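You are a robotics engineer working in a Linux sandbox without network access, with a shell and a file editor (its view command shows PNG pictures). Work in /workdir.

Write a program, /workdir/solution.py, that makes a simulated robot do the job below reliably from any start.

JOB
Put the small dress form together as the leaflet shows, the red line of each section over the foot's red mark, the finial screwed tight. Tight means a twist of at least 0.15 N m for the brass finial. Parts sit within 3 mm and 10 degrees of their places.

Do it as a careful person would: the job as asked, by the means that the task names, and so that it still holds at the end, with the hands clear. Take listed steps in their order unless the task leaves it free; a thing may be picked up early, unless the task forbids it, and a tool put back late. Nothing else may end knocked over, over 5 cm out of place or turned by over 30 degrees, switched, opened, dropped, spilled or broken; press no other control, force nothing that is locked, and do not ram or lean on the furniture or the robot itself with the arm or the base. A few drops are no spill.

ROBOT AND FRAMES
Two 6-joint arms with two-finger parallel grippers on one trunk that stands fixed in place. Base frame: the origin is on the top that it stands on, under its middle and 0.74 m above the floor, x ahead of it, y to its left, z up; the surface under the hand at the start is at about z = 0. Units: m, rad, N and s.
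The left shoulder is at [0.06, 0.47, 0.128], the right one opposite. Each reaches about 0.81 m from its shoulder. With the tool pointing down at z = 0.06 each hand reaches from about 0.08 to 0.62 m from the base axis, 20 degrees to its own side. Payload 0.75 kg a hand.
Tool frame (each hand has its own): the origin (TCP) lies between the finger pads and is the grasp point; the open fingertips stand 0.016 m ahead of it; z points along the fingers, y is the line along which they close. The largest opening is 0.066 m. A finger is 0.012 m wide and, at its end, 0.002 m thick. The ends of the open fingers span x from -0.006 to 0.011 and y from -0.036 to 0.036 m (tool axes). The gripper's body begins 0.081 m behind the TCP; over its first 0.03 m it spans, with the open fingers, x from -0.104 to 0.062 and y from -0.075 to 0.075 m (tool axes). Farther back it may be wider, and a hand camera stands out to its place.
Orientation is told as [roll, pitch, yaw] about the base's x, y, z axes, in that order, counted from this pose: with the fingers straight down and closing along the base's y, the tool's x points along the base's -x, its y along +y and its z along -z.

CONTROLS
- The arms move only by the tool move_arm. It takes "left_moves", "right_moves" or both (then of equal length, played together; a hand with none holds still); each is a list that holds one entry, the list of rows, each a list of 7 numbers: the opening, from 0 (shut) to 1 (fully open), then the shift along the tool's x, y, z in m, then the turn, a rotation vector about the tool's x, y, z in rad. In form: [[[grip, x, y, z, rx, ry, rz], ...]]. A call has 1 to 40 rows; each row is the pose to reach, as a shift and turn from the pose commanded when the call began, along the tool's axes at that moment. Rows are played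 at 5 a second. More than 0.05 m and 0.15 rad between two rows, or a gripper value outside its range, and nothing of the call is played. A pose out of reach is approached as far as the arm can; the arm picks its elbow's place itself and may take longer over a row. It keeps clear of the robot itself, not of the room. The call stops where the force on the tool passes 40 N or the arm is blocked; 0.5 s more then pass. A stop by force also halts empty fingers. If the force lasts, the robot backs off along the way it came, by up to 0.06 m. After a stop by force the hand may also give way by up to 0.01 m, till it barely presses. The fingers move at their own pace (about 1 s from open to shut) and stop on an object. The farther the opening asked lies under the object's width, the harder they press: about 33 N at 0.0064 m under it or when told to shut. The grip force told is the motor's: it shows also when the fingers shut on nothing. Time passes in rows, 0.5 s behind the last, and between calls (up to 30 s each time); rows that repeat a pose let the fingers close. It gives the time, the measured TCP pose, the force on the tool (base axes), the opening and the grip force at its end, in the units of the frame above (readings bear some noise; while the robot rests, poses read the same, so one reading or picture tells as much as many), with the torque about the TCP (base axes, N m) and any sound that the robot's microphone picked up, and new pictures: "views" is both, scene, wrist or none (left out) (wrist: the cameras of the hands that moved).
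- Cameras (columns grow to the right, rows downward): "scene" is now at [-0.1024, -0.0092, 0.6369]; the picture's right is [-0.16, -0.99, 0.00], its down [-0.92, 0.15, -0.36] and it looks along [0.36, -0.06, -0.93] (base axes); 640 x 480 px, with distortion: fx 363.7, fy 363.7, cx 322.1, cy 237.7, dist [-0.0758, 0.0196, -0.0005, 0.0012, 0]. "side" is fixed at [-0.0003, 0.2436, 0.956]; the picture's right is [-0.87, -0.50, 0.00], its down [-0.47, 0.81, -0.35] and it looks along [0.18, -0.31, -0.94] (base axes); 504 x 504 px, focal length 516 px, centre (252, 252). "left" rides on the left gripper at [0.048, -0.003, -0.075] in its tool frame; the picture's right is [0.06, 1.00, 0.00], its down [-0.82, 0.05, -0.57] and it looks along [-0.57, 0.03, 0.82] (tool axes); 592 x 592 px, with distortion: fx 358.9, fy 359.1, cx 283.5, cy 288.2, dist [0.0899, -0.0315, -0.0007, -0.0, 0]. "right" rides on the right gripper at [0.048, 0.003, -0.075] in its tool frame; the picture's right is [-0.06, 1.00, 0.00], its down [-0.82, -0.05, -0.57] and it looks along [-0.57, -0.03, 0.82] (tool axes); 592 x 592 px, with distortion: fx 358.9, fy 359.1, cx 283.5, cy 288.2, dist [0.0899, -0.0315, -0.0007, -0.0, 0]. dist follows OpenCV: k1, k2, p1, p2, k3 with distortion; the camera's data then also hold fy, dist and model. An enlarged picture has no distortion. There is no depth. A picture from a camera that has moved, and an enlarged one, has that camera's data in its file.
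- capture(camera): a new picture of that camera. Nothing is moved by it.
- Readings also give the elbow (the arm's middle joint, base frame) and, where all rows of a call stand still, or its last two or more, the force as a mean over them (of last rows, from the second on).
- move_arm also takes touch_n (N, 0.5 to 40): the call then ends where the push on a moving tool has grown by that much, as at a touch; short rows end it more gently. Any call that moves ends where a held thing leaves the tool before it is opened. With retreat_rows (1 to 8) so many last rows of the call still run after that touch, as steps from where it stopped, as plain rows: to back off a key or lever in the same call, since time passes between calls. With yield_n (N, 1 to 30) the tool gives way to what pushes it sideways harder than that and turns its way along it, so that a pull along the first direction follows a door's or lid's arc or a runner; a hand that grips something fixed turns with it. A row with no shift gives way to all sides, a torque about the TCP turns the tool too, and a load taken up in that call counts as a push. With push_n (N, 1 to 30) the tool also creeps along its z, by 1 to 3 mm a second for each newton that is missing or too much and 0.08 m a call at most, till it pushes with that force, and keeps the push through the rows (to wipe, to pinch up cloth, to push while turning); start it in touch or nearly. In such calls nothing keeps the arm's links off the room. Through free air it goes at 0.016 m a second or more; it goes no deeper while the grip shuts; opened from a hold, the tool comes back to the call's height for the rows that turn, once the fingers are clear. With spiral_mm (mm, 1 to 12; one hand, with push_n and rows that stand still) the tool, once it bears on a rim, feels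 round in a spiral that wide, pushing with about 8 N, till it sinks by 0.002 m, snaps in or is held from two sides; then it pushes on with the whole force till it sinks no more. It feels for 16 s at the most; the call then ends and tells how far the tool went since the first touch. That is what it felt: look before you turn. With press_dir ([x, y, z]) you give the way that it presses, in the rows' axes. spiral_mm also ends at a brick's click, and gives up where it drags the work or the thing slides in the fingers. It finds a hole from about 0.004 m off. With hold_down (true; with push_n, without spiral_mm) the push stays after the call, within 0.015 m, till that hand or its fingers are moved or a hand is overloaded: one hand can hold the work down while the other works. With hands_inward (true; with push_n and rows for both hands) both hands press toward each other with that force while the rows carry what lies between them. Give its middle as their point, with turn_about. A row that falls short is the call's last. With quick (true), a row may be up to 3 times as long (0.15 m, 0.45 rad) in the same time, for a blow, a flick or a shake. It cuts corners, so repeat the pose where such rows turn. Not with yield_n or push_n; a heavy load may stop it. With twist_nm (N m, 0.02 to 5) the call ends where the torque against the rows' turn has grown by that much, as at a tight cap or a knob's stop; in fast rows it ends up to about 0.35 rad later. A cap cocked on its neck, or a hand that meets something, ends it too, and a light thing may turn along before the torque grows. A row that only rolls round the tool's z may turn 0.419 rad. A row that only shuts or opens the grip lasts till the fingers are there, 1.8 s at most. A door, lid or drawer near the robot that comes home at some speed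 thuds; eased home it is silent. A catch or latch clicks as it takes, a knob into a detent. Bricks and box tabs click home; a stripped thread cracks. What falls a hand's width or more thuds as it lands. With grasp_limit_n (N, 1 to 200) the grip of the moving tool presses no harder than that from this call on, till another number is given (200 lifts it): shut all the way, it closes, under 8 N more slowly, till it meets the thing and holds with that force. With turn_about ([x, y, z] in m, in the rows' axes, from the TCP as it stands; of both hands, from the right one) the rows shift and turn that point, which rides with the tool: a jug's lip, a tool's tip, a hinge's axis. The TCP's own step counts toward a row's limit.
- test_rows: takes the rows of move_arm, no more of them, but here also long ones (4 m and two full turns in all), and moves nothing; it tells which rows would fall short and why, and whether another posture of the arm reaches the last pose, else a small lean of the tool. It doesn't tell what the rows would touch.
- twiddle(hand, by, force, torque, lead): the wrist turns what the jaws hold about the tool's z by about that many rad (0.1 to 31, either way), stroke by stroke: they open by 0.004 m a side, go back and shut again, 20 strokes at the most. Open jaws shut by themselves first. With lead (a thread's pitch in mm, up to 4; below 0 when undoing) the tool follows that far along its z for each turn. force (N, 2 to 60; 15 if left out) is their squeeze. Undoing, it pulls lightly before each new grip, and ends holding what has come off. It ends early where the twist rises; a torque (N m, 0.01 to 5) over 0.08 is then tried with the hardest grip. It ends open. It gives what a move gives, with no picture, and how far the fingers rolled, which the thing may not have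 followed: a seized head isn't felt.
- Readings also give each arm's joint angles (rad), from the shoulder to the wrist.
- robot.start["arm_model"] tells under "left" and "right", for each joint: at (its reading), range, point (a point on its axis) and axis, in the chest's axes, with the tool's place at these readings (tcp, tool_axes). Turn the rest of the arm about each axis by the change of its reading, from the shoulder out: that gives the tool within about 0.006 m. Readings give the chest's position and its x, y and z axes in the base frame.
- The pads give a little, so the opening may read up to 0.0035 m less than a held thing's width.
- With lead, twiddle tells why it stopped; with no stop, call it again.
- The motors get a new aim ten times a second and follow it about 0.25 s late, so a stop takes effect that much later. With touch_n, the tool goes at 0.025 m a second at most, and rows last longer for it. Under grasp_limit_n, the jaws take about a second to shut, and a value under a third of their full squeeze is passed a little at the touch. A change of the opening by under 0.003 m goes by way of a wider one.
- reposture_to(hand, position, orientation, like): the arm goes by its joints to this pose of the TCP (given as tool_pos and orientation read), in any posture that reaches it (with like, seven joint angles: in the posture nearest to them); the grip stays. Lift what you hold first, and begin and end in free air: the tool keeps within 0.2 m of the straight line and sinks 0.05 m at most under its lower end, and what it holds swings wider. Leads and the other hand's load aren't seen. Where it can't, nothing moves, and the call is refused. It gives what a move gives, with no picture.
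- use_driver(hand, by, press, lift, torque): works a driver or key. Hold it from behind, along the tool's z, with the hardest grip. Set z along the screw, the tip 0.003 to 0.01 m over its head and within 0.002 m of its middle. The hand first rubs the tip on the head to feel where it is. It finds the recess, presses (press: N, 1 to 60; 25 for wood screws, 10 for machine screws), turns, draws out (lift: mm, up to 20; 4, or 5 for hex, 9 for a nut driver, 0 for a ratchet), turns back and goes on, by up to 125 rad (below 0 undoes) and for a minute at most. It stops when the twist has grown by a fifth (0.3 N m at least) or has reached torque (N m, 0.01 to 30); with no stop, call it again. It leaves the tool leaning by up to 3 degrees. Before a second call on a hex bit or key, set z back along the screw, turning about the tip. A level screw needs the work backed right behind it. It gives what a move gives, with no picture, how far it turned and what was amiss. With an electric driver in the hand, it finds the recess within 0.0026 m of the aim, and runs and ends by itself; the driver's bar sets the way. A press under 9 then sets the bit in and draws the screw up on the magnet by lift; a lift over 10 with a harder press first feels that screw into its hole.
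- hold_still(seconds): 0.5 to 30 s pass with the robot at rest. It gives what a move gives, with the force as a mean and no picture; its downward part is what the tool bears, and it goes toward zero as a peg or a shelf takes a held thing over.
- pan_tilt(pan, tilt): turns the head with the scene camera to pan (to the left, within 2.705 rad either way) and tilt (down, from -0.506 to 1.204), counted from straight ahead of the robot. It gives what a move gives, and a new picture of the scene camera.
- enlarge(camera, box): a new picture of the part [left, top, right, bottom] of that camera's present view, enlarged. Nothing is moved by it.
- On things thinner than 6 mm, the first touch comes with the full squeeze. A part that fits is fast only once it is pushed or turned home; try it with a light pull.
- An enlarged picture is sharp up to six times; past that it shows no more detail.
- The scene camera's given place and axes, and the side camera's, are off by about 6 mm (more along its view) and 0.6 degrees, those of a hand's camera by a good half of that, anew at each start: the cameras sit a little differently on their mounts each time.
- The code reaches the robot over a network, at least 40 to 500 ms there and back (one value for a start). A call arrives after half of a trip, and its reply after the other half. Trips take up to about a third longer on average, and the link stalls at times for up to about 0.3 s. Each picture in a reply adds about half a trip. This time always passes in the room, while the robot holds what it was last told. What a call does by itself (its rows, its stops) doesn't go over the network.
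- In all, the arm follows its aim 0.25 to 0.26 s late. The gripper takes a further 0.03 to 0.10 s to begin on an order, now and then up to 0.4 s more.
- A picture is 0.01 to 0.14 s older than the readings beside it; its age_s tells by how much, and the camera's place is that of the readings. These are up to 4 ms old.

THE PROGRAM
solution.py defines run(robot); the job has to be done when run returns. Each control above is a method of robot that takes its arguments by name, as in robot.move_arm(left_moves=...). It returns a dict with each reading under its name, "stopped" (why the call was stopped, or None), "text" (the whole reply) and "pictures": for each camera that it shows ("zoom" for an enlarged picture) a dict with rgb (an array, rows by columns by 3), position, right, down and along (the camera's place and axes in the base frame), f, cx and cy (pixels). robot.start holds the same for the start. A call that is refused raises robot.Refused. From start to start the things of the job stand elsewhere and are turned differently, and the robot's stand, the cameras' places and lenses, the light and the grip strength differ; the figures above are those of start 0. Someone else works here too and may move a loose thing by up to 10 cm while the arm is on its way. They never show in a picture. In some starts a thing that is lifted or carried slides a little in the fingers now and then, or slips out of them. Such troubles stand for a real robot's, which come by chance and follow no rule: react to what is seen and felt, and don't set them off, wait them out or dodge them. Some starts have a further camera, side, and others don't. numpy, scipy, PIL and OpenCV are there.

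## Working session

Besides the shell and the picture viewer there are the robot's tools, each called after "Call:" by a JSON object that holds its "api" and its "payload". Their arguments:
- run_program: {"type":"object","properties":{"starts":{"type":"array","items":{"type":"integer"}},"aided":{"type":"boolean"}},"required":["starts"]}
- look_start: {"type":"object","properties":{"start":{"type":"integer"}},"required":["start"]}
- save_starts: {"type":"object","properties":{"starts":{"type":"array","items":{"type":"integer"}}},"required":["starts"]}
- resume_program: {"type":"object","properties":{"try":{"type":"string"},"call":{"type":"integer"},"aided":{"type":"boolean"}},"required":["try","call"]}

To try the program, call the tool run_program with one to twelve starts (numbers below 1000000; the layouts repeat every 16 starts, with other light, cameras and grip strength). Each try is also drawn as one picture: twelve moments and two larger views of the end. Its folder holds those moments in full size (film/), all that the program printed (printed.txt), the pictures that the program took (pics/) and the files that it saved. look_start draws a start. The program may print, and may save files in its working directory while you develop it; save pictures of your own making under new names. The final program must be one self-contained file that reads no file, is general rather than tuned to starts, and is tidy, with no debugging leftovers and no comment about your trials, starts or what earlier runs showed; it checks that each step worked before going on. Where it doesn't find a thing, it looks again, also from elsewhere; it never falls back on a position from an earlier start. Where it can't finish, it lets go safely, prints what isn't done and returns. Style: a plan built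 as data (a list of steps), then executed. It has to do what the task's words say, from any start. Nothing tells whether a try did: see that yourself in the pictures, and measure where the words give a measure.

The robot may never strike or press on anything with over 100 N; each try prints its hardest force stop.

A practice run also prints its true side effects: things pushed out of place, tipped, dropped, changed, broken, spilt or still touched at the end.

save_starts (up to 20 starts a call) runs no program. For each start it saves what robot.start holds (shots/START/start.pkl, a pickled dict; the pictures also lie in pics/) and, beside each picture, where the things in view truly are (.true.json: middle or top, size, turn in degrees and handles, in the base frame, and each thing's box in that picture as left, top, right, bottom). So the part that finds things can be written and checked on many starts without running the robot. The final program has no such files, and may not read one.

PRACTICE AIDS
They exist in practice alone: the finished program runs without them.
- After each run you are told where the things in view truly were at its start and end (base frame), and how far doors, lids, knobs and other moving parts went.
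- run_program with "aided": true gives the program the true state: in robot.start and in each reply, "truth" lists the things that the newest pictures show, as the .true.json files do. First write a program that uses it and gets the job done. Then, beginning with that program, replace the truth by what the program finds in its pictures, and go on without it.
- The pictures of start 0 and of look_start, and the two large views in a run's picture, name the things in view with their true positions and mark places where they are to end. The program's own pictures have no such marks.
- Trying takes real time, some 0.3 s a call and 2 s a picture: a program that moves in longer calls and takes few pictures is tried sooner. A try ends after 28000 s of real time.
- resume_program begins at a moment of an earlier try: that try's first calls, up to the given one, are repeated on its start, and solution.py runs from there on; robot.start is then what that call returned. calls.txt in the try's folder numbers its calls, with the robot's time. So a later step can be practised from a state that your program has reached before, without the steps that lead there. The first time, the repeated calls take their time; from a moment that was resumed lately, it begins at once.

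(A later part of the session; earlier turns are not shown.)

```bash
cd /workdir && cat src/e_fit.py src/f_find.py src/g_arm.py
```

```text
# ---------------------------------------------------------------- fitting shapes to pictures

class Camera(Frame):
    """A camera's frame, and the brightness, redness and yellowness in which it shows the bare table."""
    cast = np.float32([4.9, 0, 0.06])


def told_pose(picture):
    u, _, vt = np.linalg.svd(np.array([picture["right"], picture["down"], picture["along"]]).T)
    return pose(u @ vt, picture["position"])


def undistorted(picture):
    rgb = np.ascontiguousarray(picture["rgb"])
    if "dist" not in picture:
        return rgb
    lens, pinhole = (np.array([[picture["f"], 0, picture["cx"] - 0.5], [0, picture[fy], picture["cy"] - 0.5], [0, 0, 1]])
                     for fy in ("fy", "f"))
    maps = cv2.initUndistortRectifyMap(lens, np.array(picture["dist"]), None, pinhole, rgb.shape[1::-1], cv2.CV_32FC1)
    return cv2.remap(rgb, *maps, cv2.INTER_CUBIC, borderMode=cv2.BORDER_REPLICATE)


def stitched(tiles):
    """One picture from enlarged ones of a camera that stood still."""
    f = tiles[0]["f"]
    ends = np.array([(np.array([[0, 0], t["rgb"].shape[1::-1]]) - [t["cx"], t["cy"]]) * f / t["f"] for t in tiles])
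    centre, size = -ends[:, 0].min(0) - 8, (np.ptp(ends, axis=(0, 1)) - 16).astype(int)
    rgb = np.zeros((size[1], size[0], 3), np.uint8)
    for border in (cv2.BORDER_REPLICATE, cv2.BORDER_TRANSPARENT):
        for tile in tiles:
            scale = f / tile["f"]
            warp = np.c_[np.eye(2) * scale, centre - 0.5 - scale * (np.array([tile["cx"], tile["cy"]]) - 0.5)]
            cv2.warpAffine(np.ascontiguousarray(tile["rgb"]), warp, tuple(size.tolist()), rgb, cv2.INTER_LINEAR, border)
    return dict(tiles[0], rgb=rgb, cx=centre[0], cy=centre[1])


@dataclass
class Sighting:
    """A pose fitted to a picture, the edges' weight and pull on it, and the share of the points that lie on edges."""
    T: np.ndarray
    weight: np.ndarray
    pull: np.ndarray
    share: float
    count: int


class View:
    """A picture and the frame of the camera that took it."""

    def __init__(self, picture, camera):
        self.camera, self.f, self.rgb = camera, picture["f"], undistorted(picture)
        self.centre = np.array([picture["cx"], picture["cy"]]) - 0.5
        self.size = np.array(self.rgb.shape[1::-1])
        r, g, b = np.moveaxis(np.log(cv2.GaussianBlur(self.rgb.astype(np.float32), (0, 0), 0.7) + 25), -1, 0)
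        self.tones = np.dstack([(r + g + b) / 3, (r - g) * 1.5, (g - b) * 1.2])
        self.grain = 1.5 * np.median(norm(np.diff(self.tones[::4], axis=1))) + 0.002
        self.maps = {}

    @property
    def eye(self):
        return self.camera.T[:3, 3]

    def scale(self, X):
        """Pixels to the metre at this point."""
        return self.f / max(apply(inverse(self.camera.T), X)[2], 0.02)

    def project(self, X):
        Y = apply(inverse(self.camera.T), X)
        return self.f * Y[..., :2] / np.maximum(Y[..., 2:], 1e-3) + self.centre

    def ray(self, pixel):
        flat = (np.asarray(pixel) - self.centre) / self.f
        return unit(np.concatenate([flat, np.ones_like(flat[..., :1])], -1) @ self.camera.T[:3, :3].T)

    def at_height(self, pixel, z):
        ray = self.ray(pixel)
        return self.eye + ray * (z - self.eye[2]) / ray[..., 2:]

    def inside(self, pixels, border=3):
        return np.all((pixels > border) & (pixels < self.size - 1 - border), -1)

    def sample(self, image, pixels):
        at = pixels.astype(np.float32).reshape(len(pixels), -1, 2)
        values = cv2.remap(image, at, None, cv2.INTER_LINEAR, borderMode=cv2.BORDER_REPLICATE)
        return values.reshape(pixels.shape[:-1] + image.shape[2:])

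    @cached_property
    def raw_shades(self):
        r, g, b = np.moveaxis(np.log(cv2.GaussianBlur(self.rgb.astype(np.float32), (0, 0), 1) + 8), -1, 0)
        return np.dstack([(r + g + b) / 3, r - g, g - b])

    @cached_property
    def shades(self):
        """Brightness, redness and yellowness relative to those of the picture's grey parts."""
        some, cast = self.raw_shades[::6, ::6].reshape(-1, 3), self.camera.cast
        grey = (norm((some - cast)[:, 1:]) < 0.1) & (some[:, 0] > cast[0] - 0.6)
        return self.raw_shades - (np.median(some[grey], 0) if grey.sum() > 100 else cast)

    def colour(self, pixels, *names):
        """How far, from 0 to 1, the picture shows one of these colours there."""
        shades = self.sample(self.shades, pixels)
        within = [np.minimum(shades - COLOURS[name][0], COLOURS[name][1] - shades) / [0.15, 0.04, 0.04] for name in names]
        return np.clip(0.7 + np.min(within, -1), 0, 1).max(0) * self.inside(pixels, 0)

    def trace(self, shape, T, hiders=(), spacing=5):
        """Points and directions, in the shape's frame, of its edges that this picture should show."""
        rows = shape.facing(apply(inverse(T), self.eye))
        X = apply(T, rows[:, 0])
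        pixels = self.project(X)
        along = self.project(X + rows[:, 1] @ T[:3, :3].T * MM) - pixels
        shown = np.flatnonzero(self.inside(pixels) & (norm(along) * norm(X - self.eye) > 0.15 * self.f * MM))
        shown = shown[in_sight(X[shown], self.eye, [(shape, T, -0.12 * MM), *hiders])]
        cells = (pixels[shown] // spacing) @ [3, 30000] + np.arctan2(*along[shown].T) % np.pi // (np.pi / 3)
        return rows[shown[np.unique(cells, return_index=True)[1]], :2]

    def lay(self, T, trace):
        """The traced points in the base frame and in the picture, and their normals in the picture."""
        X = apply(T, trace[:, 0])
        pixels = self.project(X)
        along = unit(self.project(X + trace[:, 1] @ T[:3, :3].T * 1e-4) - pixels)
        return X, pixels, along[:, ::-1] * [1, -1]

    def edges_across(self, pixels, normals, reach):
        """The offsets and the clearness of the edges that cross each normal."""
        steps = np.arange(-reach - 2, reach + 3)
        aside = normals[:, ::-1] * [1, -1]
        places = pixels[:, None] + normals[:, None] * steps[:, None]
        strips = np.array([self.sample(self.tones, places + k * aside[:, None]) for k in (-2, 0, 2)])
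        across = norm(np.gradient(strips.mean(0), axis=1))
        lengthwise = norm(strips[2] - strips[0]) / 4
        before, here, after = across[:, :-2], across[:, 1:-1], across[:, 2:]
        peak = (here > before) & (here >= after) & (here > 2 * lengthwise[:, 1:-1]) & self.inside(places[:, 1:-1], 1)
        offsets = steps[1:-1] + 0.5 * (before - after) / np.minimum(before - 2 * here + after, -1e-9)
        strength = np.maximum(here - self.grain, 0)
        return np.where(peak, offsets, 0), peak * strength / (strength + 2.5 * self.grain)

    def line_maps(self, cell):
        """For eight directions, how clearly an edge of it passes through or beside each cell of the picture."""
        if cell not in self.maps:
            gx, gy = (cv2.Sobel(self.tones, cv2.CV_32F, *k, scale=1 / 8) for k in ((1, 0), (0, 1)))
            double = np.sum(gx * gx - gy * gy, -1) + 2j * np.sum(gx * gy, -1)
            strength = np.maximum(np.sqrt(abs(double)) - 1.5 * self.grain, 0)
            strength, angle = strength / (strength + 3 * self.grain), np.angle(double)
            square = np.ones((cell, cell), np.uint8)
            maps = [cv2.dilate((strength * np.clip(3 * np.cos(angle - k * np.pi / 4) - 1.8, 0, 1)).astype(np.float32),
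                               square)[cell // 2::cell, cell // 2::cell] for k in range(8)]
            self.maps[cell] = [np.pad(cv2.GaussianBlur(m, (0, 0), 0.6), 60) for m in maps]
        return self.maps[cell]

    def colour_map(self, cell, names):
        if (cell, names) not in self.maps:
            pixels = np.dstack(np.meshgrid(*(np.arange(cell // 2, size, cell) for size in self.size)))
            self.maps[cell, names] = np.pad(self.colour(pixels, *names).astype(np.float32), 60)
        return self.maps[cell, names]

    def slide(self, T, trace, reach, coarseness=0.9 * MM, patches=()):
        """The pose, shifted across the view by up to the reach, that lays the most points on edges, and its score.

        Patches of pixels, colours and a weight add to the score where they come to lie on those colours.
        """
        X, pixels, normals = self.lay(T, trace[::len(trace) // 200 + 1])
        middle = X.mean(0)
        cell = int(np.clip(round(self.scale(middle) * coarseness), 2, 6))
        n = int(np.clip(reach * self.scale(middle) / cell, 1, 59))

        def gathered(maps, pixels):
            spots = (np.clip(pixels + 0.5, 0, self.size - 1) // cell).astype(int) + 60
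            return sum(m[y - n:y + n + 1, x - n:x + n + 1] for m, (x, y) in zip(maps, spots)) / len(spots)

        kinds = np.round(np.arctan2(normals[:, 1], normals[:, 0]) * 8 / np.pi).astype(int) % 8
        score = gathered([self.line_maps(cell)[k] for k in kinds], pixels)
        for patch, names, weight in patches:
            score += weight * gathered(itertools.repeat(self.colour_map(cell, names)), patch)
        gy, gx = np.mgrid[-n:n + 1, -n:n + 1]
        best = np.argmax(score * (1 - 0.1 * (gx ** 2 + gy ** 2) / n ** 2))
        ray = self.ray(self.project(middle) + cell * np.array([gx.flat[best], gy.flat[best]]))
        return shifted(T, self.eye + ray * norm(middle - self.eye) - middle), score.flat[best]

    def edge_terms(self, T, trace, spread):
        """The weight of the twist that would bring the traced points onto their likeliest edges, and its pull."""
        X, pixels, normals = self.lay(T, trace)
        offsets, clearness = self.edges_across(pixels, normals, int(2.5 * spread) + 1)
        likely = clearness * np.exp(-0.5 * (offsets / spread) ** 2)
        misses, trust = offsets[np.arange(len(X)), likely.argmax(1)], likely.max(1) ** 2 / (likely.sum(1) + 0.05)
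        R = self.camera.T[:3, :3]
        Y = (X - self.eye) @ R
        slope = np.c_[normals, -np.sum(normals * Y[:, :2], 1) / Y[:, 2]] * self.f / Y[:, 2:] @ R.T
        J = np.c_[slope, np.cross(X - T[:3, 3], slope)]
        noise = 0.4 + 0.15 * spread ** 2 + (0.15 * MM * self.f / Y[:, 2]) ** 2
        weighted = J.T * trust / noise * min(1, 60 / len(X))
        return weighted @ J, weighted @ misses

    def fit(self, shape, T, prior, covariance, hiders=(), spreads=(8, 5, 3, 2, 1.3, 1.3)):
        """Moves the shape from T till its edges lie on the picture's, held toward a prior pose."""
        for round_, spread in enumerate(spreads):
            if round_ % 2 == 0:
                trace = self.trace(shape, T, hiders)
            if len(trace) < 8:
                return Sighting(T, np.zeros((6, 6)), np.zeros(6), 0.0, 0)
            for _ in range(2):
                weight, pull = self.edge_terms(T, trace, spread)
                step = np.linalg.solve(np.eye(6) + covariance @ weight, covariance @ pull + twist_between(T, prior))
                T, pull = nudged(T, step), pull - weight @ step
        X, pixels, normals = self.lay(T, trace)
        offsets, clearness = self.edges_across(pixels, normals, 3)
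        near = abs(offsets) < 0.8 + 0.2 * MM * self.scale(X.mean(0))
        return Sighting(T, weight, pull, float(np.minimum(2 * clearness * near, 1).max(1).mean()), len(trace))


def in_sight(X, eye, hiders):
    """Which points none of the hiders (shape, pose, margin) hides from the eye."""
    clear = np.ones(len(X), bool)
    for shape, T, margin in hiders:
        local = inverse(T)
        clear[clear] = ~shape.hides(apply(local, X[clear]), apply(local, eye), margin)
    return clear


# ---------------------------------------------------------------- finding things

HALF_TURN = pose(about_z(np.pi))


def red_vote(view, shape, T, hiders):
    """Millimetres of the red line that show where they should, less half those that a sharp picture lacks."""
    X = apply(T, shape.red[:, 0])
    facing = np.sum(shape.red[:, 2] @ T[:3, :3].T * unit(view.eye - X), 1)
    shown = np.flatnonzero((facing > 0.2) & view.inside(view.project(X)))
    shown = shown[in_sight(X[shown], view.eye, [(shape, T, -0.3 * MM), *hiders])]
    if not len(shown):
        return 0.0
    across = X[shown, None] + np.outer([-9, -3, -1.5, 0, 1.5, 3, 9], T[:3, 0]) * MM
    shades = view.sample(view.shades, view.project(across))
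    redness = shades[..., 1] - np.maximum(shades[..., 2] - 0.12, 0)
    red = np.clip((redness[:, 1:-1].max(1) - redness[:, [0, -1]].max(1) - 0.2) / 0.2, 0, 1).sum()
    lacking = red < 3 and view.scale(T[:3, 3]) * MM > 0.75
    return red - lacking * np.sum(facing[shown] > 0.5) / 2


def mark_of(thing, tilt):
    """What gives the thing away at this tilt: a colour or the hole, its place on the thing and its radius."""
    if thing.looks.mark == "canvas" and tilt in (0, 180):
        return "hole", UP * thing.shape.height * (tilt == 0), 6 * MM
    box = thing.shape.solids[1].box if thing.name == "pole" else thing.shape.box
    return thing.looks.mark, box.mean(0), np.sort(box[1] - box[0])[1] / 2


def seeds(view, mark, radius, height, hiders, count=5):
    """Places at this height where the mark gathers at about its size."""
    step = max(2 * MM, radius / 20)
    grid = np.stack(np.meshgrid(*(np.arange(a, b, step) for a, b in TABLE.T), [height]), -1)[:, :, 0]
    pixels = view.project(grid)

    def blur(values, size):
        return cv2.GaussianBlur(values.astype(np.float32), (0, 0), size / step)

    if mark == "hole":
        light, wood = blur(view.sample(view.shades, pixels)[..., 0], MM), blur(view.colour(pixels, "wood"), MM)
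        ring = [np.round(level(a)[:2] * 11 * MM / step).astype(int) for a in np.arange(12) * np.pi / 6]
        light_around, wood_around = (np.array([np.roll(m, k, (0, 1)) for k in ring]) for m in (light, wood))
        gathered = (light_around.mean(0) - 0.5 * light_around.std(0) - blur(light, 3 * MM) - 0.15) * wood_around.mean(0)
    else:
        marked = view.colour(pixels, mark)
        gathered = blur(marked, 0.55 * radius) - 2 * blur(marked, 2 * radius)
    peaks = (gathered == cv2.dilate(gathered, np.ones([int(2 * radius / step) | 1] * 2, np.uint8))) & (gathered > 0.03)
    places = grid[peaks][np.argsort(-gathered[peaks])]
    return places[in_sight(places + 0.03 * (places - view.eye), view.eye, hiders) | (radius > 0.05)][:count]


def rest_spreads(thing, T):
    """How far a thing that was just found may be from where it seems, as the arguments of scatter."""
    middle = pose(None, apply(T, thing.shape.middle))
    if thing.name in FLAT:
        return np.array([20, 20, 0.3]) * MM, np.array([0.1, 0.1, 20]) * DEG, middle
    return np.array([20, 20, 5]) * MM, np.array([4 if thing.name == "pole" else 10] * 2 + [30]) * DEG, middle


def pushed(thing):
    """The upset of a flat thing that someone has pushed over the table."""
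    return np.array([35, 35, 0.1]) * MM, np.array([0.1, 0.1, 12]) * DEG, pose(None, thing.middle)


def patches(view, thing, T):
    """Pixels just inside the thing's outline, which should show its colours, and just outside, which shouldn't."""
    shape = thing.shape
    cloud = shape.solids[0].corners.reshape(-1, 3) if thing.name == "pole" else shape.cloud[::len(shape.cloud) // 500 + 1]
    hull = cv2.convexHull(view.project(apply(T, cloud)).astype(np.float32))[:, 0]
    loop = np.vstack([hull, hull[:1]])
    run = np.r_[0, np.cumsum(norm(np.diff(loop, axis=0)))]
    rim = np.stack([np.interp(np.arange(40) * run[-1] / 40, run, loop[:, k]) for k in (0, 1)], 1)
    outward = unit(np.roll(rim, -1, 0) - np.roll(rim, 1, 0))[:, ::-1] * [1, -1]
    aside = outward * view.scale(T[:3, 3]) * (3 * MM + 0.02 * np.ptp(shape.box, axis=0)[0])
    return [(rim - aside, thing.looks.colours, 0.5), (rim + aside, (thing.looks.mark,), -0.5)]


def likeness(view, thing, sighting, hiders):
    """How well edges, colours and the red line agree with the thing in that pose."""
    if sighting.count < 20:
        return 0.0
    within, without = (view.colour(patch[view.inside(patch) | ~view.inside(patch).any()], *names).mean()
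                       for patch, names, _ in patches(view, thing, sighting.T))
    return (sighting.share * min(1, (within - without) / 0.6)
            + 0.06 * np.tanh(red_vote(view, thing.shape, sighting.T, hiders) / 15))


def laid_out(view, thing, R, spot, place, reach):
    """The score and the pose of the thing, turned so, where it fits best with its spot about at the place."""
    T, score = pose(R, place - R @ spot), 0.0
    for _ in range(1 + (reach > 40 * MM)):
        trace = view.trace(thing.shape, T, spacing=4)
        if len(trace) > 20:
            T, score = view.slide(T, trace, reach, 2 * MM + reach / 25, patches(view, thing, T))
            T = pose(R, view.at_height(view.project(apply(T, spot)), place[2]) - R @ spot)
    return score, T


def refined(view, thing, T, hiders, slack):
    """Likeness and pose of the thing, fitted from T on. Slack is the covariance that the camera's error adds."""
    sighting = view.fit(thing.shape, T, T, scatter(T, *rest_spreads(thing, T)) + slack(T), hiders)
    tilt = angle_between(sighting.T[:3, 2], UP) / DEG
    off = min(abs(tilt - abs(resting)) for resting in thing.looks.tilts) * DEG
    return likeness(view, thing, sighting, hiders) - 0.04 * (tilt > 45) - 0.5 * off ** 2, sighting.T


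def candidates(view, thing, hiders, slack):
    """Likeness and pose of the thing wherever it may be."""
    results = []
    for tilt in thing.looks.tilts:
        mark, spot, radius = mark_of(thing, tilt)
        tipped = about_x(tilt * DEG)
        height = spot @ tipped[2] - (thing.shape.cloud @ tipped[2]).min() + (0 if thing.name in FLAT else 5 * MM)
        for place in seeds(view, mark, radius, height, hiders):
            tried = [laid_out(view, thing, about_z(yaw * DEG) @ tipped, spot, place, 4 * MM + 0.5 * radius)
                     for yaw in thing.looks.turns]
            results += [refined(view, thing, T, hiders, slack)
                        for score, T in sorted(tried, key=lambda t: -t[0])[:3] if score > 0.4]
    return results


# ---------------------------------------------------------------- the arm's joints and body
# Joint angles are the same for both arms here, and poses count from the shoulder.

UPPER_ARM, ELBOW_BEND, FOREARM, WRIST_TO_TCP = np.hypot(0.3, 0.06), np.arctan2(0.06, 0.3), 0.3, 0.1998
LOWEST = np.array([-2.6, -1.7, 0.45, -2.9, 0.2, -2.9])
HIGHEST = np.array([2.6, 1.17, 3.05, 2.9, 2.16, 2.9])
OPENING = 0.066
DOWN = np.diag([-1.0, 1.0, -1.0])


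def link_poses(q):
    """The poses of the upper arm, the forearm, the wrist and the tool."""
    upper = about_z(q[0]) @ about_y(q[1])
    fore = upper @ about_y(q[2])
    wrist = fore @ about_z(q[3]) @ about_y(q[4])
    elbow = upper @ [0.06, 0, 0.3]
    centre = elbow + fore[:, 2] * FOREARM
    return (pose(upper), pose(fore, elbow), pose(wrist, centre),
            pose(wrist @ about_z(q[5]), centre + wrist[:, 2] * WRIST_TO_TCP))


def tool_pose(q):
    return link_poses(q)[3]


def joints_for(T):
    """The joint angles that reach the pose, or come nearest, with the elbow up and the wrist bent forward."""
    centre = T[:3, 3] - T[:3, 2] * WRIST_TO_TCP
    span = np.clip(norm(centre), 0.05, UPPER_ARM + FOREARM - 1e-9)
    raised = np.arccos((UPPER_ARM ** 2 + span ** 2 - FOREARM ** 2) / (2 * UPPER_ARM * span))
    bent = np.arccos((span ** 2 - UPPER_ARM ** 2 - FOREARM ** 2) / (2 * UPPER_ARM * FOREARM))
    q0, q1, q2 = heading(centre), angle_between(centre, UP) - raised - ELBOW_BEND, bent + ELBOW_BEND
    M = (about_z(q0) @ about_y(q1 + q2)).T @ T[:3, :3]
    return np.array([q0, q1, q2, heading(M[:, 2]), np.arccos(np.clip(M[2, 2], -1, 1)), np.arctan2(M[2, 1], -M[2, 0])])


def within_range(q):
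    return bool(np.all(q > LOWEST) and np.all(q < HIGHEST))


def joint_axes(q):
    """Each joint's axis and a point on it."""
    upper, fore, wrist, _ = link_poses(q)
    return (np.array([UP, upper[:3, 1], upper[:3, 1], fore[:3, 2], wrist[:3, 1], wrist[:3, 2]]),
            np.array([upper[:3, 3]] * 2 + [fore[:3, 3]] + [wrist[:3, 3]] * 3))


def gravity_torques(q):
    upper, fore, wrist, tool = link_poses(q)
    masses = [(0.8, 1, apply(upper, [0.04, 0, 0.195])), (0.32, 2, apply(fore, [0, 0, 0.105])),
              (0.41, 3, apply(fore, [0, 0, 0.24])), (0.12, 4, apply(wrist, [0, 0, 0.045])),
              (0.65, 5, apply(tool, [-0.018, 0, -0.095]))]
    axes, points = joint_axes(q)
    return sum(-9.81 * kg * np.sum(np.cross(UP, axes) * (at - points), 1) * (np.arange(6) <= last)
               for kg, last, at in masses)


class Linkage(Frame):
    """The tool as seen from the shoulder. Its unknowns are each joint's zero error and its give under load."""
    size = 12

    def __init__(self, shoulder):
        super().__init__(np.eye(4), shoulder)
        self.errors, self.read, self.q = np.zeros(12), np.zeros(6), np.zeros(6)

    def error(self, q):
        return self.errors[:6] + self.errors[6:] * gravity_torques(q)

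    def nudge(self, step):
        self.errors = self.errors + step
        self.q = self.read + self.error(self.read)
        self.local = tool_pose(self.q)

    def slopes(self):
        axes, points = joint_axes(self.q)
        J = np.kron(np.eye(2), self.parent.T[:3, :3]) @ np.c_[np.cross(axes, self.local[:3, 3] - points), axes].T
        return np.c_[J, J * gravity_torques(self.read)]


def block(x, y, z):
    return Prism([(end, *x, *y) for end in z])


def pointing(azimuth, tilt):
    """The tool's axes when it leans from straight down toward the azimuth, its camera underneath."""
    return about_z(azimuth) @ about_y(-tilt) @ DOWN


# The link that each piece rides on, its shape, and how far it keeps off things when it has to come close.
BODY = [
    (0, Shape([block((-25, 25), (-50, 50), (90, 300)), block((0, 85), (-50, 50), (275, 325))], spacing=30 * MM), 15 * MM),
    (1, Shape([block((-25, 25), (-42, 42), (-20, 90)), block((-22, 22), (-28, 28), (90, 320))], spacing=22 * MM), 12 * MM),
    (2, Shape([block((-45, 22), (-30, 30), (-15, 70))], spacing=18 * MM), 10 * MM),
    (3, Shape([block((-22, 22), (-75, 75), (-100, -81)), block((-45, 25), (-25, 25), (-135, -100)),
               block((-108, -45), (-25, 25), (-143, -103)), block((22, 62), (-18, 18), (-105, -78))],
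              spacing=8 * MM), 6 * MM),
]
FINGERS = {side: Shape([Prism([(z, x0, x1, *sorted((0, side * thick))) for z, x0, x1, thick in
                               [(-81, -28, 30, 30), (-50, -28, 30, 24), (16, -6, 9, 2.5)]])], spacing=5 * MM)
           for side in (-1, 1)}
# What the robot keeps its own arms off: each pedestal, from its shoulder, and the head's mast.
PEDESTAL = Shape([Lathe([(-128, 107), (-36, 105)], power=2.7), Lathe([(-36, 66), (25, 54)])], spacing=4 * MM)
MAST = Shape([Lathe([(0, 60), (16, 60)]), block((-42, 42), (-42, 42), (0, 58)),
              Prism([(40, -42, 22, -29, 29), (600, -182, -118, -29, 29)])], spacing=6 * MM)
```

```bash
cd /workdir && cat src/h_hand.py src/i_room.py
```

```text
# ---------------------------------------------------------------- moving a hand

class Trouble(Exception):
    """Something didn't go as planned."""


class Servos:
    """Learns how far the joints come to rest off their aims.

    Each has a droop, a give under load and a friction, and for either direction a rest that holds only near by.
    """

    def __init__(self):
        self.terms = np.c_[[0, 0.2, 0.22, 0, 0, 0], [0, 0.12, 0.04, 0.5, 0.4, 0], [0.26, 0.75, 0.4, 0.15, 0.18, 0.33],
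                           np.zeros((6, 2))] * DEG
        self.P = np.tile(np.diag([0.2, 0.08, 0.15, 0.2, 0.2]) ** 2 * DEG ** 2, (6, 1, 1))

    @staticmethod
    def factors(q, ways):
        return np.c_[np.ones(6), gravity_torques(q), -ways, (1 + ways) / 2, (1 - ways) / 2]

    def lag(self, q, ways):
        return np.sum(self.terms * self.factors(q, ways), 1)

    def travel(self, kept):
        scale = np.array([1, 1, 1, kept, kept])
        self.terms *= scale
        self.P = self.P * np.outer(scale, scale) + np.diag([0.05, 0, 0, 0.2, 0.2]) ** 2 * DEG ** 2 * (1 - kept ** 2)

    def learn(self, q, ways, lag):
        for joint, h in enumerate(self.factors(q, ways)):
            if abs(ways[joint]) == 1:
                P = self.P[joint] + np.diag(h * [0, 0, 0, 1, 1]) * (0.1 * DEG) ** 2
                gain = P @ h / (h @ P @ h + (0.03 * DEG) ** 2)
                self.terms[joint] += gain * (lag[joint] - h @ self.terms[joint])
                self.P[joint] = P - np.outer(gain, h @ P)


def between(A, B, t):
    return nudged(A, t * twist_between(A, B))


def apart(A, B, arm=0.1):
    """How far two poses differ, in m, with a turn counted at this distance."""
    twist = twist_between(A, B)
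    return np.hypot(norm(twist[:3]), arm * norm(twist[3:]))


def paced(line, pace):
    """Joint angles, a set for each row, that run along the line from rest to rest."""
    poses = [tool_pose(q) for q in line]
    steps = [max(apart(A, B, 0.28) / (0.032 * pace), abs(change).max() / 0.13, 1e-9)
             for A, B, change in zip(poses, poses[1:], np.diff(line, axis=0))]
    run = np.r_[0, np.cumsum(steps)]
    speeds = np.arange(1, int(run[-1]) + 5)
    speeds = np.minimum(np.minimum(speeds, speeds[::-1]), 3)
    return np.stack([np.interp(np.cumsum(speeds) / speeds.sum() * run[-1], run, angles) for angles in line.T], 1)


class Hand:
    SLACK = np.r_[[0.4 * MM] * 3, [0.08 * DEG] * 3]

    def __init__(self, cell, side):
        self.cell, self.side, start, add = cell, side, cell.robot.start, cell.belief.add
        self.outward = 1 if side == "left" else -1
        self.base = pose(None, start["chest position"] + np.array(start["arm_model"][side]["point"][1]))
        self.shoulder = add(Frame(self.base), np.r_[[5 * MM] * 3, [0.6 * DEG] * 3])
        self.linkage = add(Linkage(self.shoulder), np.r_[[2.0] * 6, 0, 0.07, 0.07, 0.4, 0.4, 0.4] * DEG)
        self.tool = add(Frame(np.eye(4), self.linkage), self.SLACK)
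        self.mount = inverse(self.read_pose(start)) @ told_pose(start["pictures"][side])
        self.camera = add(Camera(self.mount, self.tool), np.r_[[3.5 * MM] * 3, [0.35 * DEG] * 3])
        self.servos, self.held, self.taken_at, self.opening = Servos(), None, None, OPENING
        self.grip, self.aim, self.aim_known = 1.0, self.read_pose(start), False
        self.rest = pose(DOWN, self.base[:3, 3] + [0.27, 0, 0.15])
        self.read(start)

    def read_pose(self, reply):
        R = Rotation.from_euler("xyz", reply[f"{self.side}_orientation"]).as_matrix()
        return pose(R @ DOWN, reply[f"{self.side}_tool_pos"])

    def read(self, reply):
        self.width, self.torque = reply[f"{self.side}_grip_width"], np.array(reply[f"{self.side}_torque"])
        read = joints_for(inverse(self.base) @ self.read_pose(reply))
        kept = np.exp(-norm(read - self.linkage.read) / 0.4)
        self.linkage.read = read
        self.linkage.nudge(0)
        self.cell.belief.fade(self.tool, kept, self.SLACK)
        self.tool.local = between(np.eye(4), self.tool.local, kept)

    @property
    def q(self):
        return self.linkage.q

    @property
    def T(self):
        return self.tool.T

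    def joints(self, T):
        """The true joint angles for a true pose of the tool, or None where it is out of reach."""
        q = joints_for(inverse(self.shoulder.T) @ T @ inverse(self.tool.local))
        return q if within_range(q - self.linkage.errors[:6]) and within_range(q) else None

    def line(self, A, B, step=8 * MM):
        """The joint angles along a straight line, or None where the arm can't follow it."""
        line = [self.joints(between(A, B, t)) for t in np.linspace(0, 1, int(apart(A, B) / step) + 2)]
        if all(q is not None for q in line) and abs(np.diff(line, axis=0)).max() < 0.25 + 12 * step:
            return np.array(line)

    def pieces(self, q, opening):
        """The shape, the pose and the margin of each piece of the arm, the fingers last."""
        links = [self.shoulder.T @ T for T in link_poses(q)]
        return ([(shape, links[link], margin) for link, shape, margin in BODY]
                + [(shape, links[3] @ pose(None, (0, side * opening / 2, 0)), 2 * MM) for side, shape in FINGERS.items()])

    def aim_for(self, q, ways):
        read = q - self.linkage.error(q)
        return self.base @ tool_pose(read - self.servos.lag(read, ways))

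    def lose_aim(self):
        """After a call that chose its own end, the commanded pose can only be guessed."""
        self.aim, self.aim_known = self.aim_for(self.q, np.zeros(6)), False

    def regain_aim(self):
        if not self.aim_known:
            aim = self.aim_for(self.q, np.zeros(6))
            orientation = Rotation.from_matrix(aim[:3, :3] @ DOWN).as_euler("xyz")
            like = np.insert(self.linkage.read * [-self.outward, 1, 1, -self.outward, 1, -self.outward], 2, 0)
            self.cell.call("reposture_to", hand=self.side, position=aim[:3, 3].tolist(),
                           orientation=orientation.tolist(), like=like.tolist())
            self.aim, self.aim_known = aim, True

    def lose_load(self):
        self.cell.belief.attach(self.held, None)
        self.held.found, self.held = False, None

    def play(self, aims, **options):
        """Sends the aims as rows. Tells whether they were cut short by the twist that was asked for."""
        for part in np.array_split(aims, (len(aims) + 39) // 40):
            rows = [[self.grip, *T[:3, 3].tolist(), *turn_of(T[:3, :3]).tolist()] for T in inverse(self.aim) @ part]
            reply = self.cell.call("move_arm", **{f"{self.side}_moves": [rows]}, **options)
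            self.aim = part[-1]
            stop = reply["stopped"] or "out of reach" in reply["text"] and "unable to reach a pose"
            if stop:
                self.lose_aim()
                if "torque grew" in stop:
                    return True
                if self.held and "left the tool" in stop:
                    self.lose_load()
                raise Trouble(f"the {self.side} hand was {stop}")
        return False

    def roll_to(self, angle, advance=0.0, step=0.41, **options):
        """Rolls the tool till its last joint reads the angle, and advances it along its axis meanwhile."""
        change = angle - joints_for(inverse(self.base) @ self.aim)[5]
        shares = np.linspace(0, 1, int(abs(change) / step) + 2)[1:]
        return self.play(np.array([self.aim @ pose(about_z(change * t), UP * advance * t) for t in shares]), **options)

    def twist(self):
        """The torque against rolling on, as the mean of the last reading and a fresh one."""
        last = self.torque
        self.cell.call("hold_still", seconds=0.5)
        return -(last + self.torque) / 2 @ self.T[:3, 2]

    def follow(self, lines, pace=1.0, free=True, **options):
        """Moves along lines of true joint angles, each joint led by its friction and at last left without strain."""
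        path, ways, aims = np.vstack([paced(line, pace) for line in lines]), np.zeros(6), []
        if free:
            self.servos.travel(np.exp(-norm(path[-1] - self.q) / 0.4))
        for before, q in zip([self.q, *path], path):
            ways = np.clip(ways + (q - before) / (0.04 * DEG), -1, 1)
            aims.append(self.aim_for(q, ways))
        self.play(np.array(aims + aims[-1:] * 2 + [self.aim_for(path[-1], 0 * ways)]), **options)
        if free and self.aim_known:
            goal = tool_pose(path[-1])
            if apart(tool_pose(self.q), goal) > 6 * MM + 0.03 * norm(goal[:2, 3]) ** 2:
                self.lose_aim()
                raise Trouble(f"the {self.side} hand is held up")
            self.servos.learn(self.linkage.read, ways, self.linkage.read - joints_for(inverse(self.base) @ aims[-1]))

    def glide(self, T, pace=0.4, **options):
        """Moves straight to the pose."""
        goal, line = self.joints(T), self.line(self.T, T)
        if goal is None:
            raise Trouble(f"the {self.side} hand can't reach that far")
        if line is None and apart(self.T, T) > 30 * MM:
            raise Trouble(f"the {self.side} hand can't go straight there")
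        self.follow([np.linspace(self.q, goal, 4) if line is None else line], pace, **options)

    def settle(self, T, within, tries, spot=(0, 0, 0), weights=1.0):
        """Moves straight to the pose, and again till the readings put a spot of the tool that near its place."""
        for _ in range(tries):
            miss = twist_between(self.T @ pose(None, spot), T @ pose(None, spot))
            if np.hypot(norm(miss[:3] * weights), 0.06 * norm(miss[3:])) > within:
                self.glide(T)

    def open_to(self, width):
        self.grip, self.opening = float(np.clip(width / OPENING, 0, 1)), width or self.opening
        self.play(np.array([self.aim] * 3))


# ---------------------------------------------------------------- keeping clear

LEVERS = np.array([0.45, 0.45, 0.4, 0.15, 0.22, 0.12])  # about how far each joint moves the hand, in m a rad


def strain(q):
    """A cost that grows as joints near their ends or the arm nears a singular posture."""
    if q is None:
        return np.inf
    return np.sum(np.exp((LOWEST - q) / 0.2) + np.exp((q - HIGHEST) / 0.1))


class Room:
    """Everything that one hand has to keep off. Poses, by name, may stand in for those of things; None leaves one out."""
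    FAR = 38 * MM

    def __init__(self, cell, hand, **poses):
        self.hand, self.cell = hand, cell
        solids = [(t.shape, poses.get(t.name, t.T)) for t in cell.found() if "board" not in t.name and t is not hand.held]
        solids += cell.fixtures()
        solids += [piece[:2] for other in cell.hands if other is not hand for piece in other.pieces(other.q, other.width)]
        clouds = [apply(T, shape.cloud) for shape, T in solids if T is not None]
        self.tree = cKDTree(np.vstack(clouds + [cell.clutter]), balanced_tree=False, compact_nodes=False)

    def distance(self, X, margin):
        return self.tree.query(X, distance_upper_bound=self.FAR + margin)[0].min() - margin

    def height(self, X):
        X = X[X[:, 2] < 2 * self.FAR]
        return (X[:, 2] - self.cell.floor(X, 2 * MM)).min(initial=np.inf)

    def gap(self, q, opening, load=None, grasping=False, needed=-np.inf):
        """How much more than they must the arm and its load keep off everything, or any value under what is needed."""
        pieces = self.hand.pieces(q, opening)
        if load:
            pieces.append((load.shape, self.hand.shoulder.T @ tool_pose(q) @ load.local, 2 * MM))
        gap, clouds = self.FAR, []
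        for shape, T, margin in reversed(pieces):
            X = apply(T, shape.cloud[::len(shape.cloud) // 1500 + 1])
            if grasping and shape in FINGERS.values():
                gap = min(gap, 2 * self.distance(X, margin) if self.height(X) > 0.7 * MM else -1.0)
            else:
                gap = min(gap, self.distance(X, margin), self.height(X) - margin)
            if gap < needed:
                return gap
            clouds.append(X)
        barred = self.barred(q, np.vstack(clouds[-6:-3])[::2])
        return min(gap, -barred) if barred > 0 else gap

    def barred(self, q, X):
        """How deep points of the hand, where the readings put them, lie in the space that the robot keeps it out of."""
        hand = self.hand
        links = [hand.base @ T for T in link_poses(q - hand.linkage.error(q))]
        X = apply(links[3] @ inverse(hand.shoulder.T @ tool_pose(q)), X)
        own = [(shape, links[link], margin) for link, shape, margin in BODY[:2]]
        own += [(PEDESTAL, hand.base, 4 * MM), (MAST, np.eye(4), 4 * MM)]
        return max(solid.depth(apply(inverse(T), X)).max() + margin for shape, T, margin in own for solid in shape.solids)

    def gap_along(self, A, B, opening):
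        line = self.hand.line(A, B, 18 * MM + apart(A, B) / 20)
        gap = -1.0 if line is None else self.FAR
        for q in [] if line is None else line:
            if gap > 0:
                gap = min(gap, self.gap(q, opening, grasping=True, needed=0))
        return gap

    def standoff(self, T, opening):
        """The gap that is kept on the way between the tool's pose and the best place to come from, and that place."""
        back = unit(np.cross(T[:3, 1], UP))
        back *= np.sign(back @ (T[:3, 0] * 0.1 - T[:3, 2]))
        best = (-1.0, T)
        for rank, way in enumerate([-T[:3, 2] * 55 * MM, UP * 60 * MM, back * 50 * MM + UP * 8 * MM]):
            if best[0] < 5 * MM:
                gap = self.gap_along(T, shifted(T, way), opening) * 0.7 ** rank
                best = max(best, (gap, shifted(T, way)), key=lambda option: option[0])
        return best

    def route(self, goal, opening, load, margin):
        """Lines of joint angles to the goal that keep the margin, or at need half of it, except near their ends."""
        hand, random, share = self.hand, self.cell.random, 1.0
        ends = [(q, self.gap(q, opening, load) - 2 * MM) for q in (hand.q, goal)]

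        def free(q):
            needed = min(margin, *(gap + 0.12 * norm((q - end) * LEVERS) for end, gap in ends))
            needed = min(needed, share * needed)
            return self.gap(q, opening, load, needed=needed) > needed

        def steps(a, b):
            return np.linspace(a, b, int(norm((a - b) * LEVERS) / (6 * MM + share * margin / 2)) + 2)[1:]

        def grow(tree, target):
            """Extends the nearest branch toward the target while that is free, and returns it."""
            branch = tree[norm(([branch[-1] for branch in tree] - target) * LEVERS).argmin()]
            for q in itertools.takewhile(free, steps(branch[-1], target)):
                branch = [*branch, q]
                tree.append(branch)
            return branch

        trees, beacons = ([[hand.q]], [[goal]]), np.array([hand.q, goal, hand.joints(hand.rest)])
        for trial in range(500):
            side, spread = trial % 2, min(0.004 * trial, 0.12) * random.random() / LEVERS
            around = (random.dirichlet([1, 1, 0.6]) @ beacons if random.random() < 0.4
                      else trees[side][random.integers(len(trees[side]))][-1])
            one = grow(trees[side], np.clip(around + random.normal(0, spread), LOWEST + 0.1, HIGHEST - 0.1)
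                       if trial else goal)
            other = grow(trees[1 - side], one[-1])
            if np.allclose(one[-1], other[-1]):
                way, lines = (one + other[-2::-1])[::1 - 2 * side], []
                while len(way) > 1:
                    last = next(k for k in range(len(way) - 1, 0, -1)
                                if k == 1 or all(map(free, random.permutation(steps(way[0], way[k])))))
                    lines, way = [*lines, np.linspace(way[0], way[last], 25)], way[last:]
                return lines
            share = max(0.5, share - 0.002)
        raise Trouble(f"the {hand.side} hand has no free way")
```

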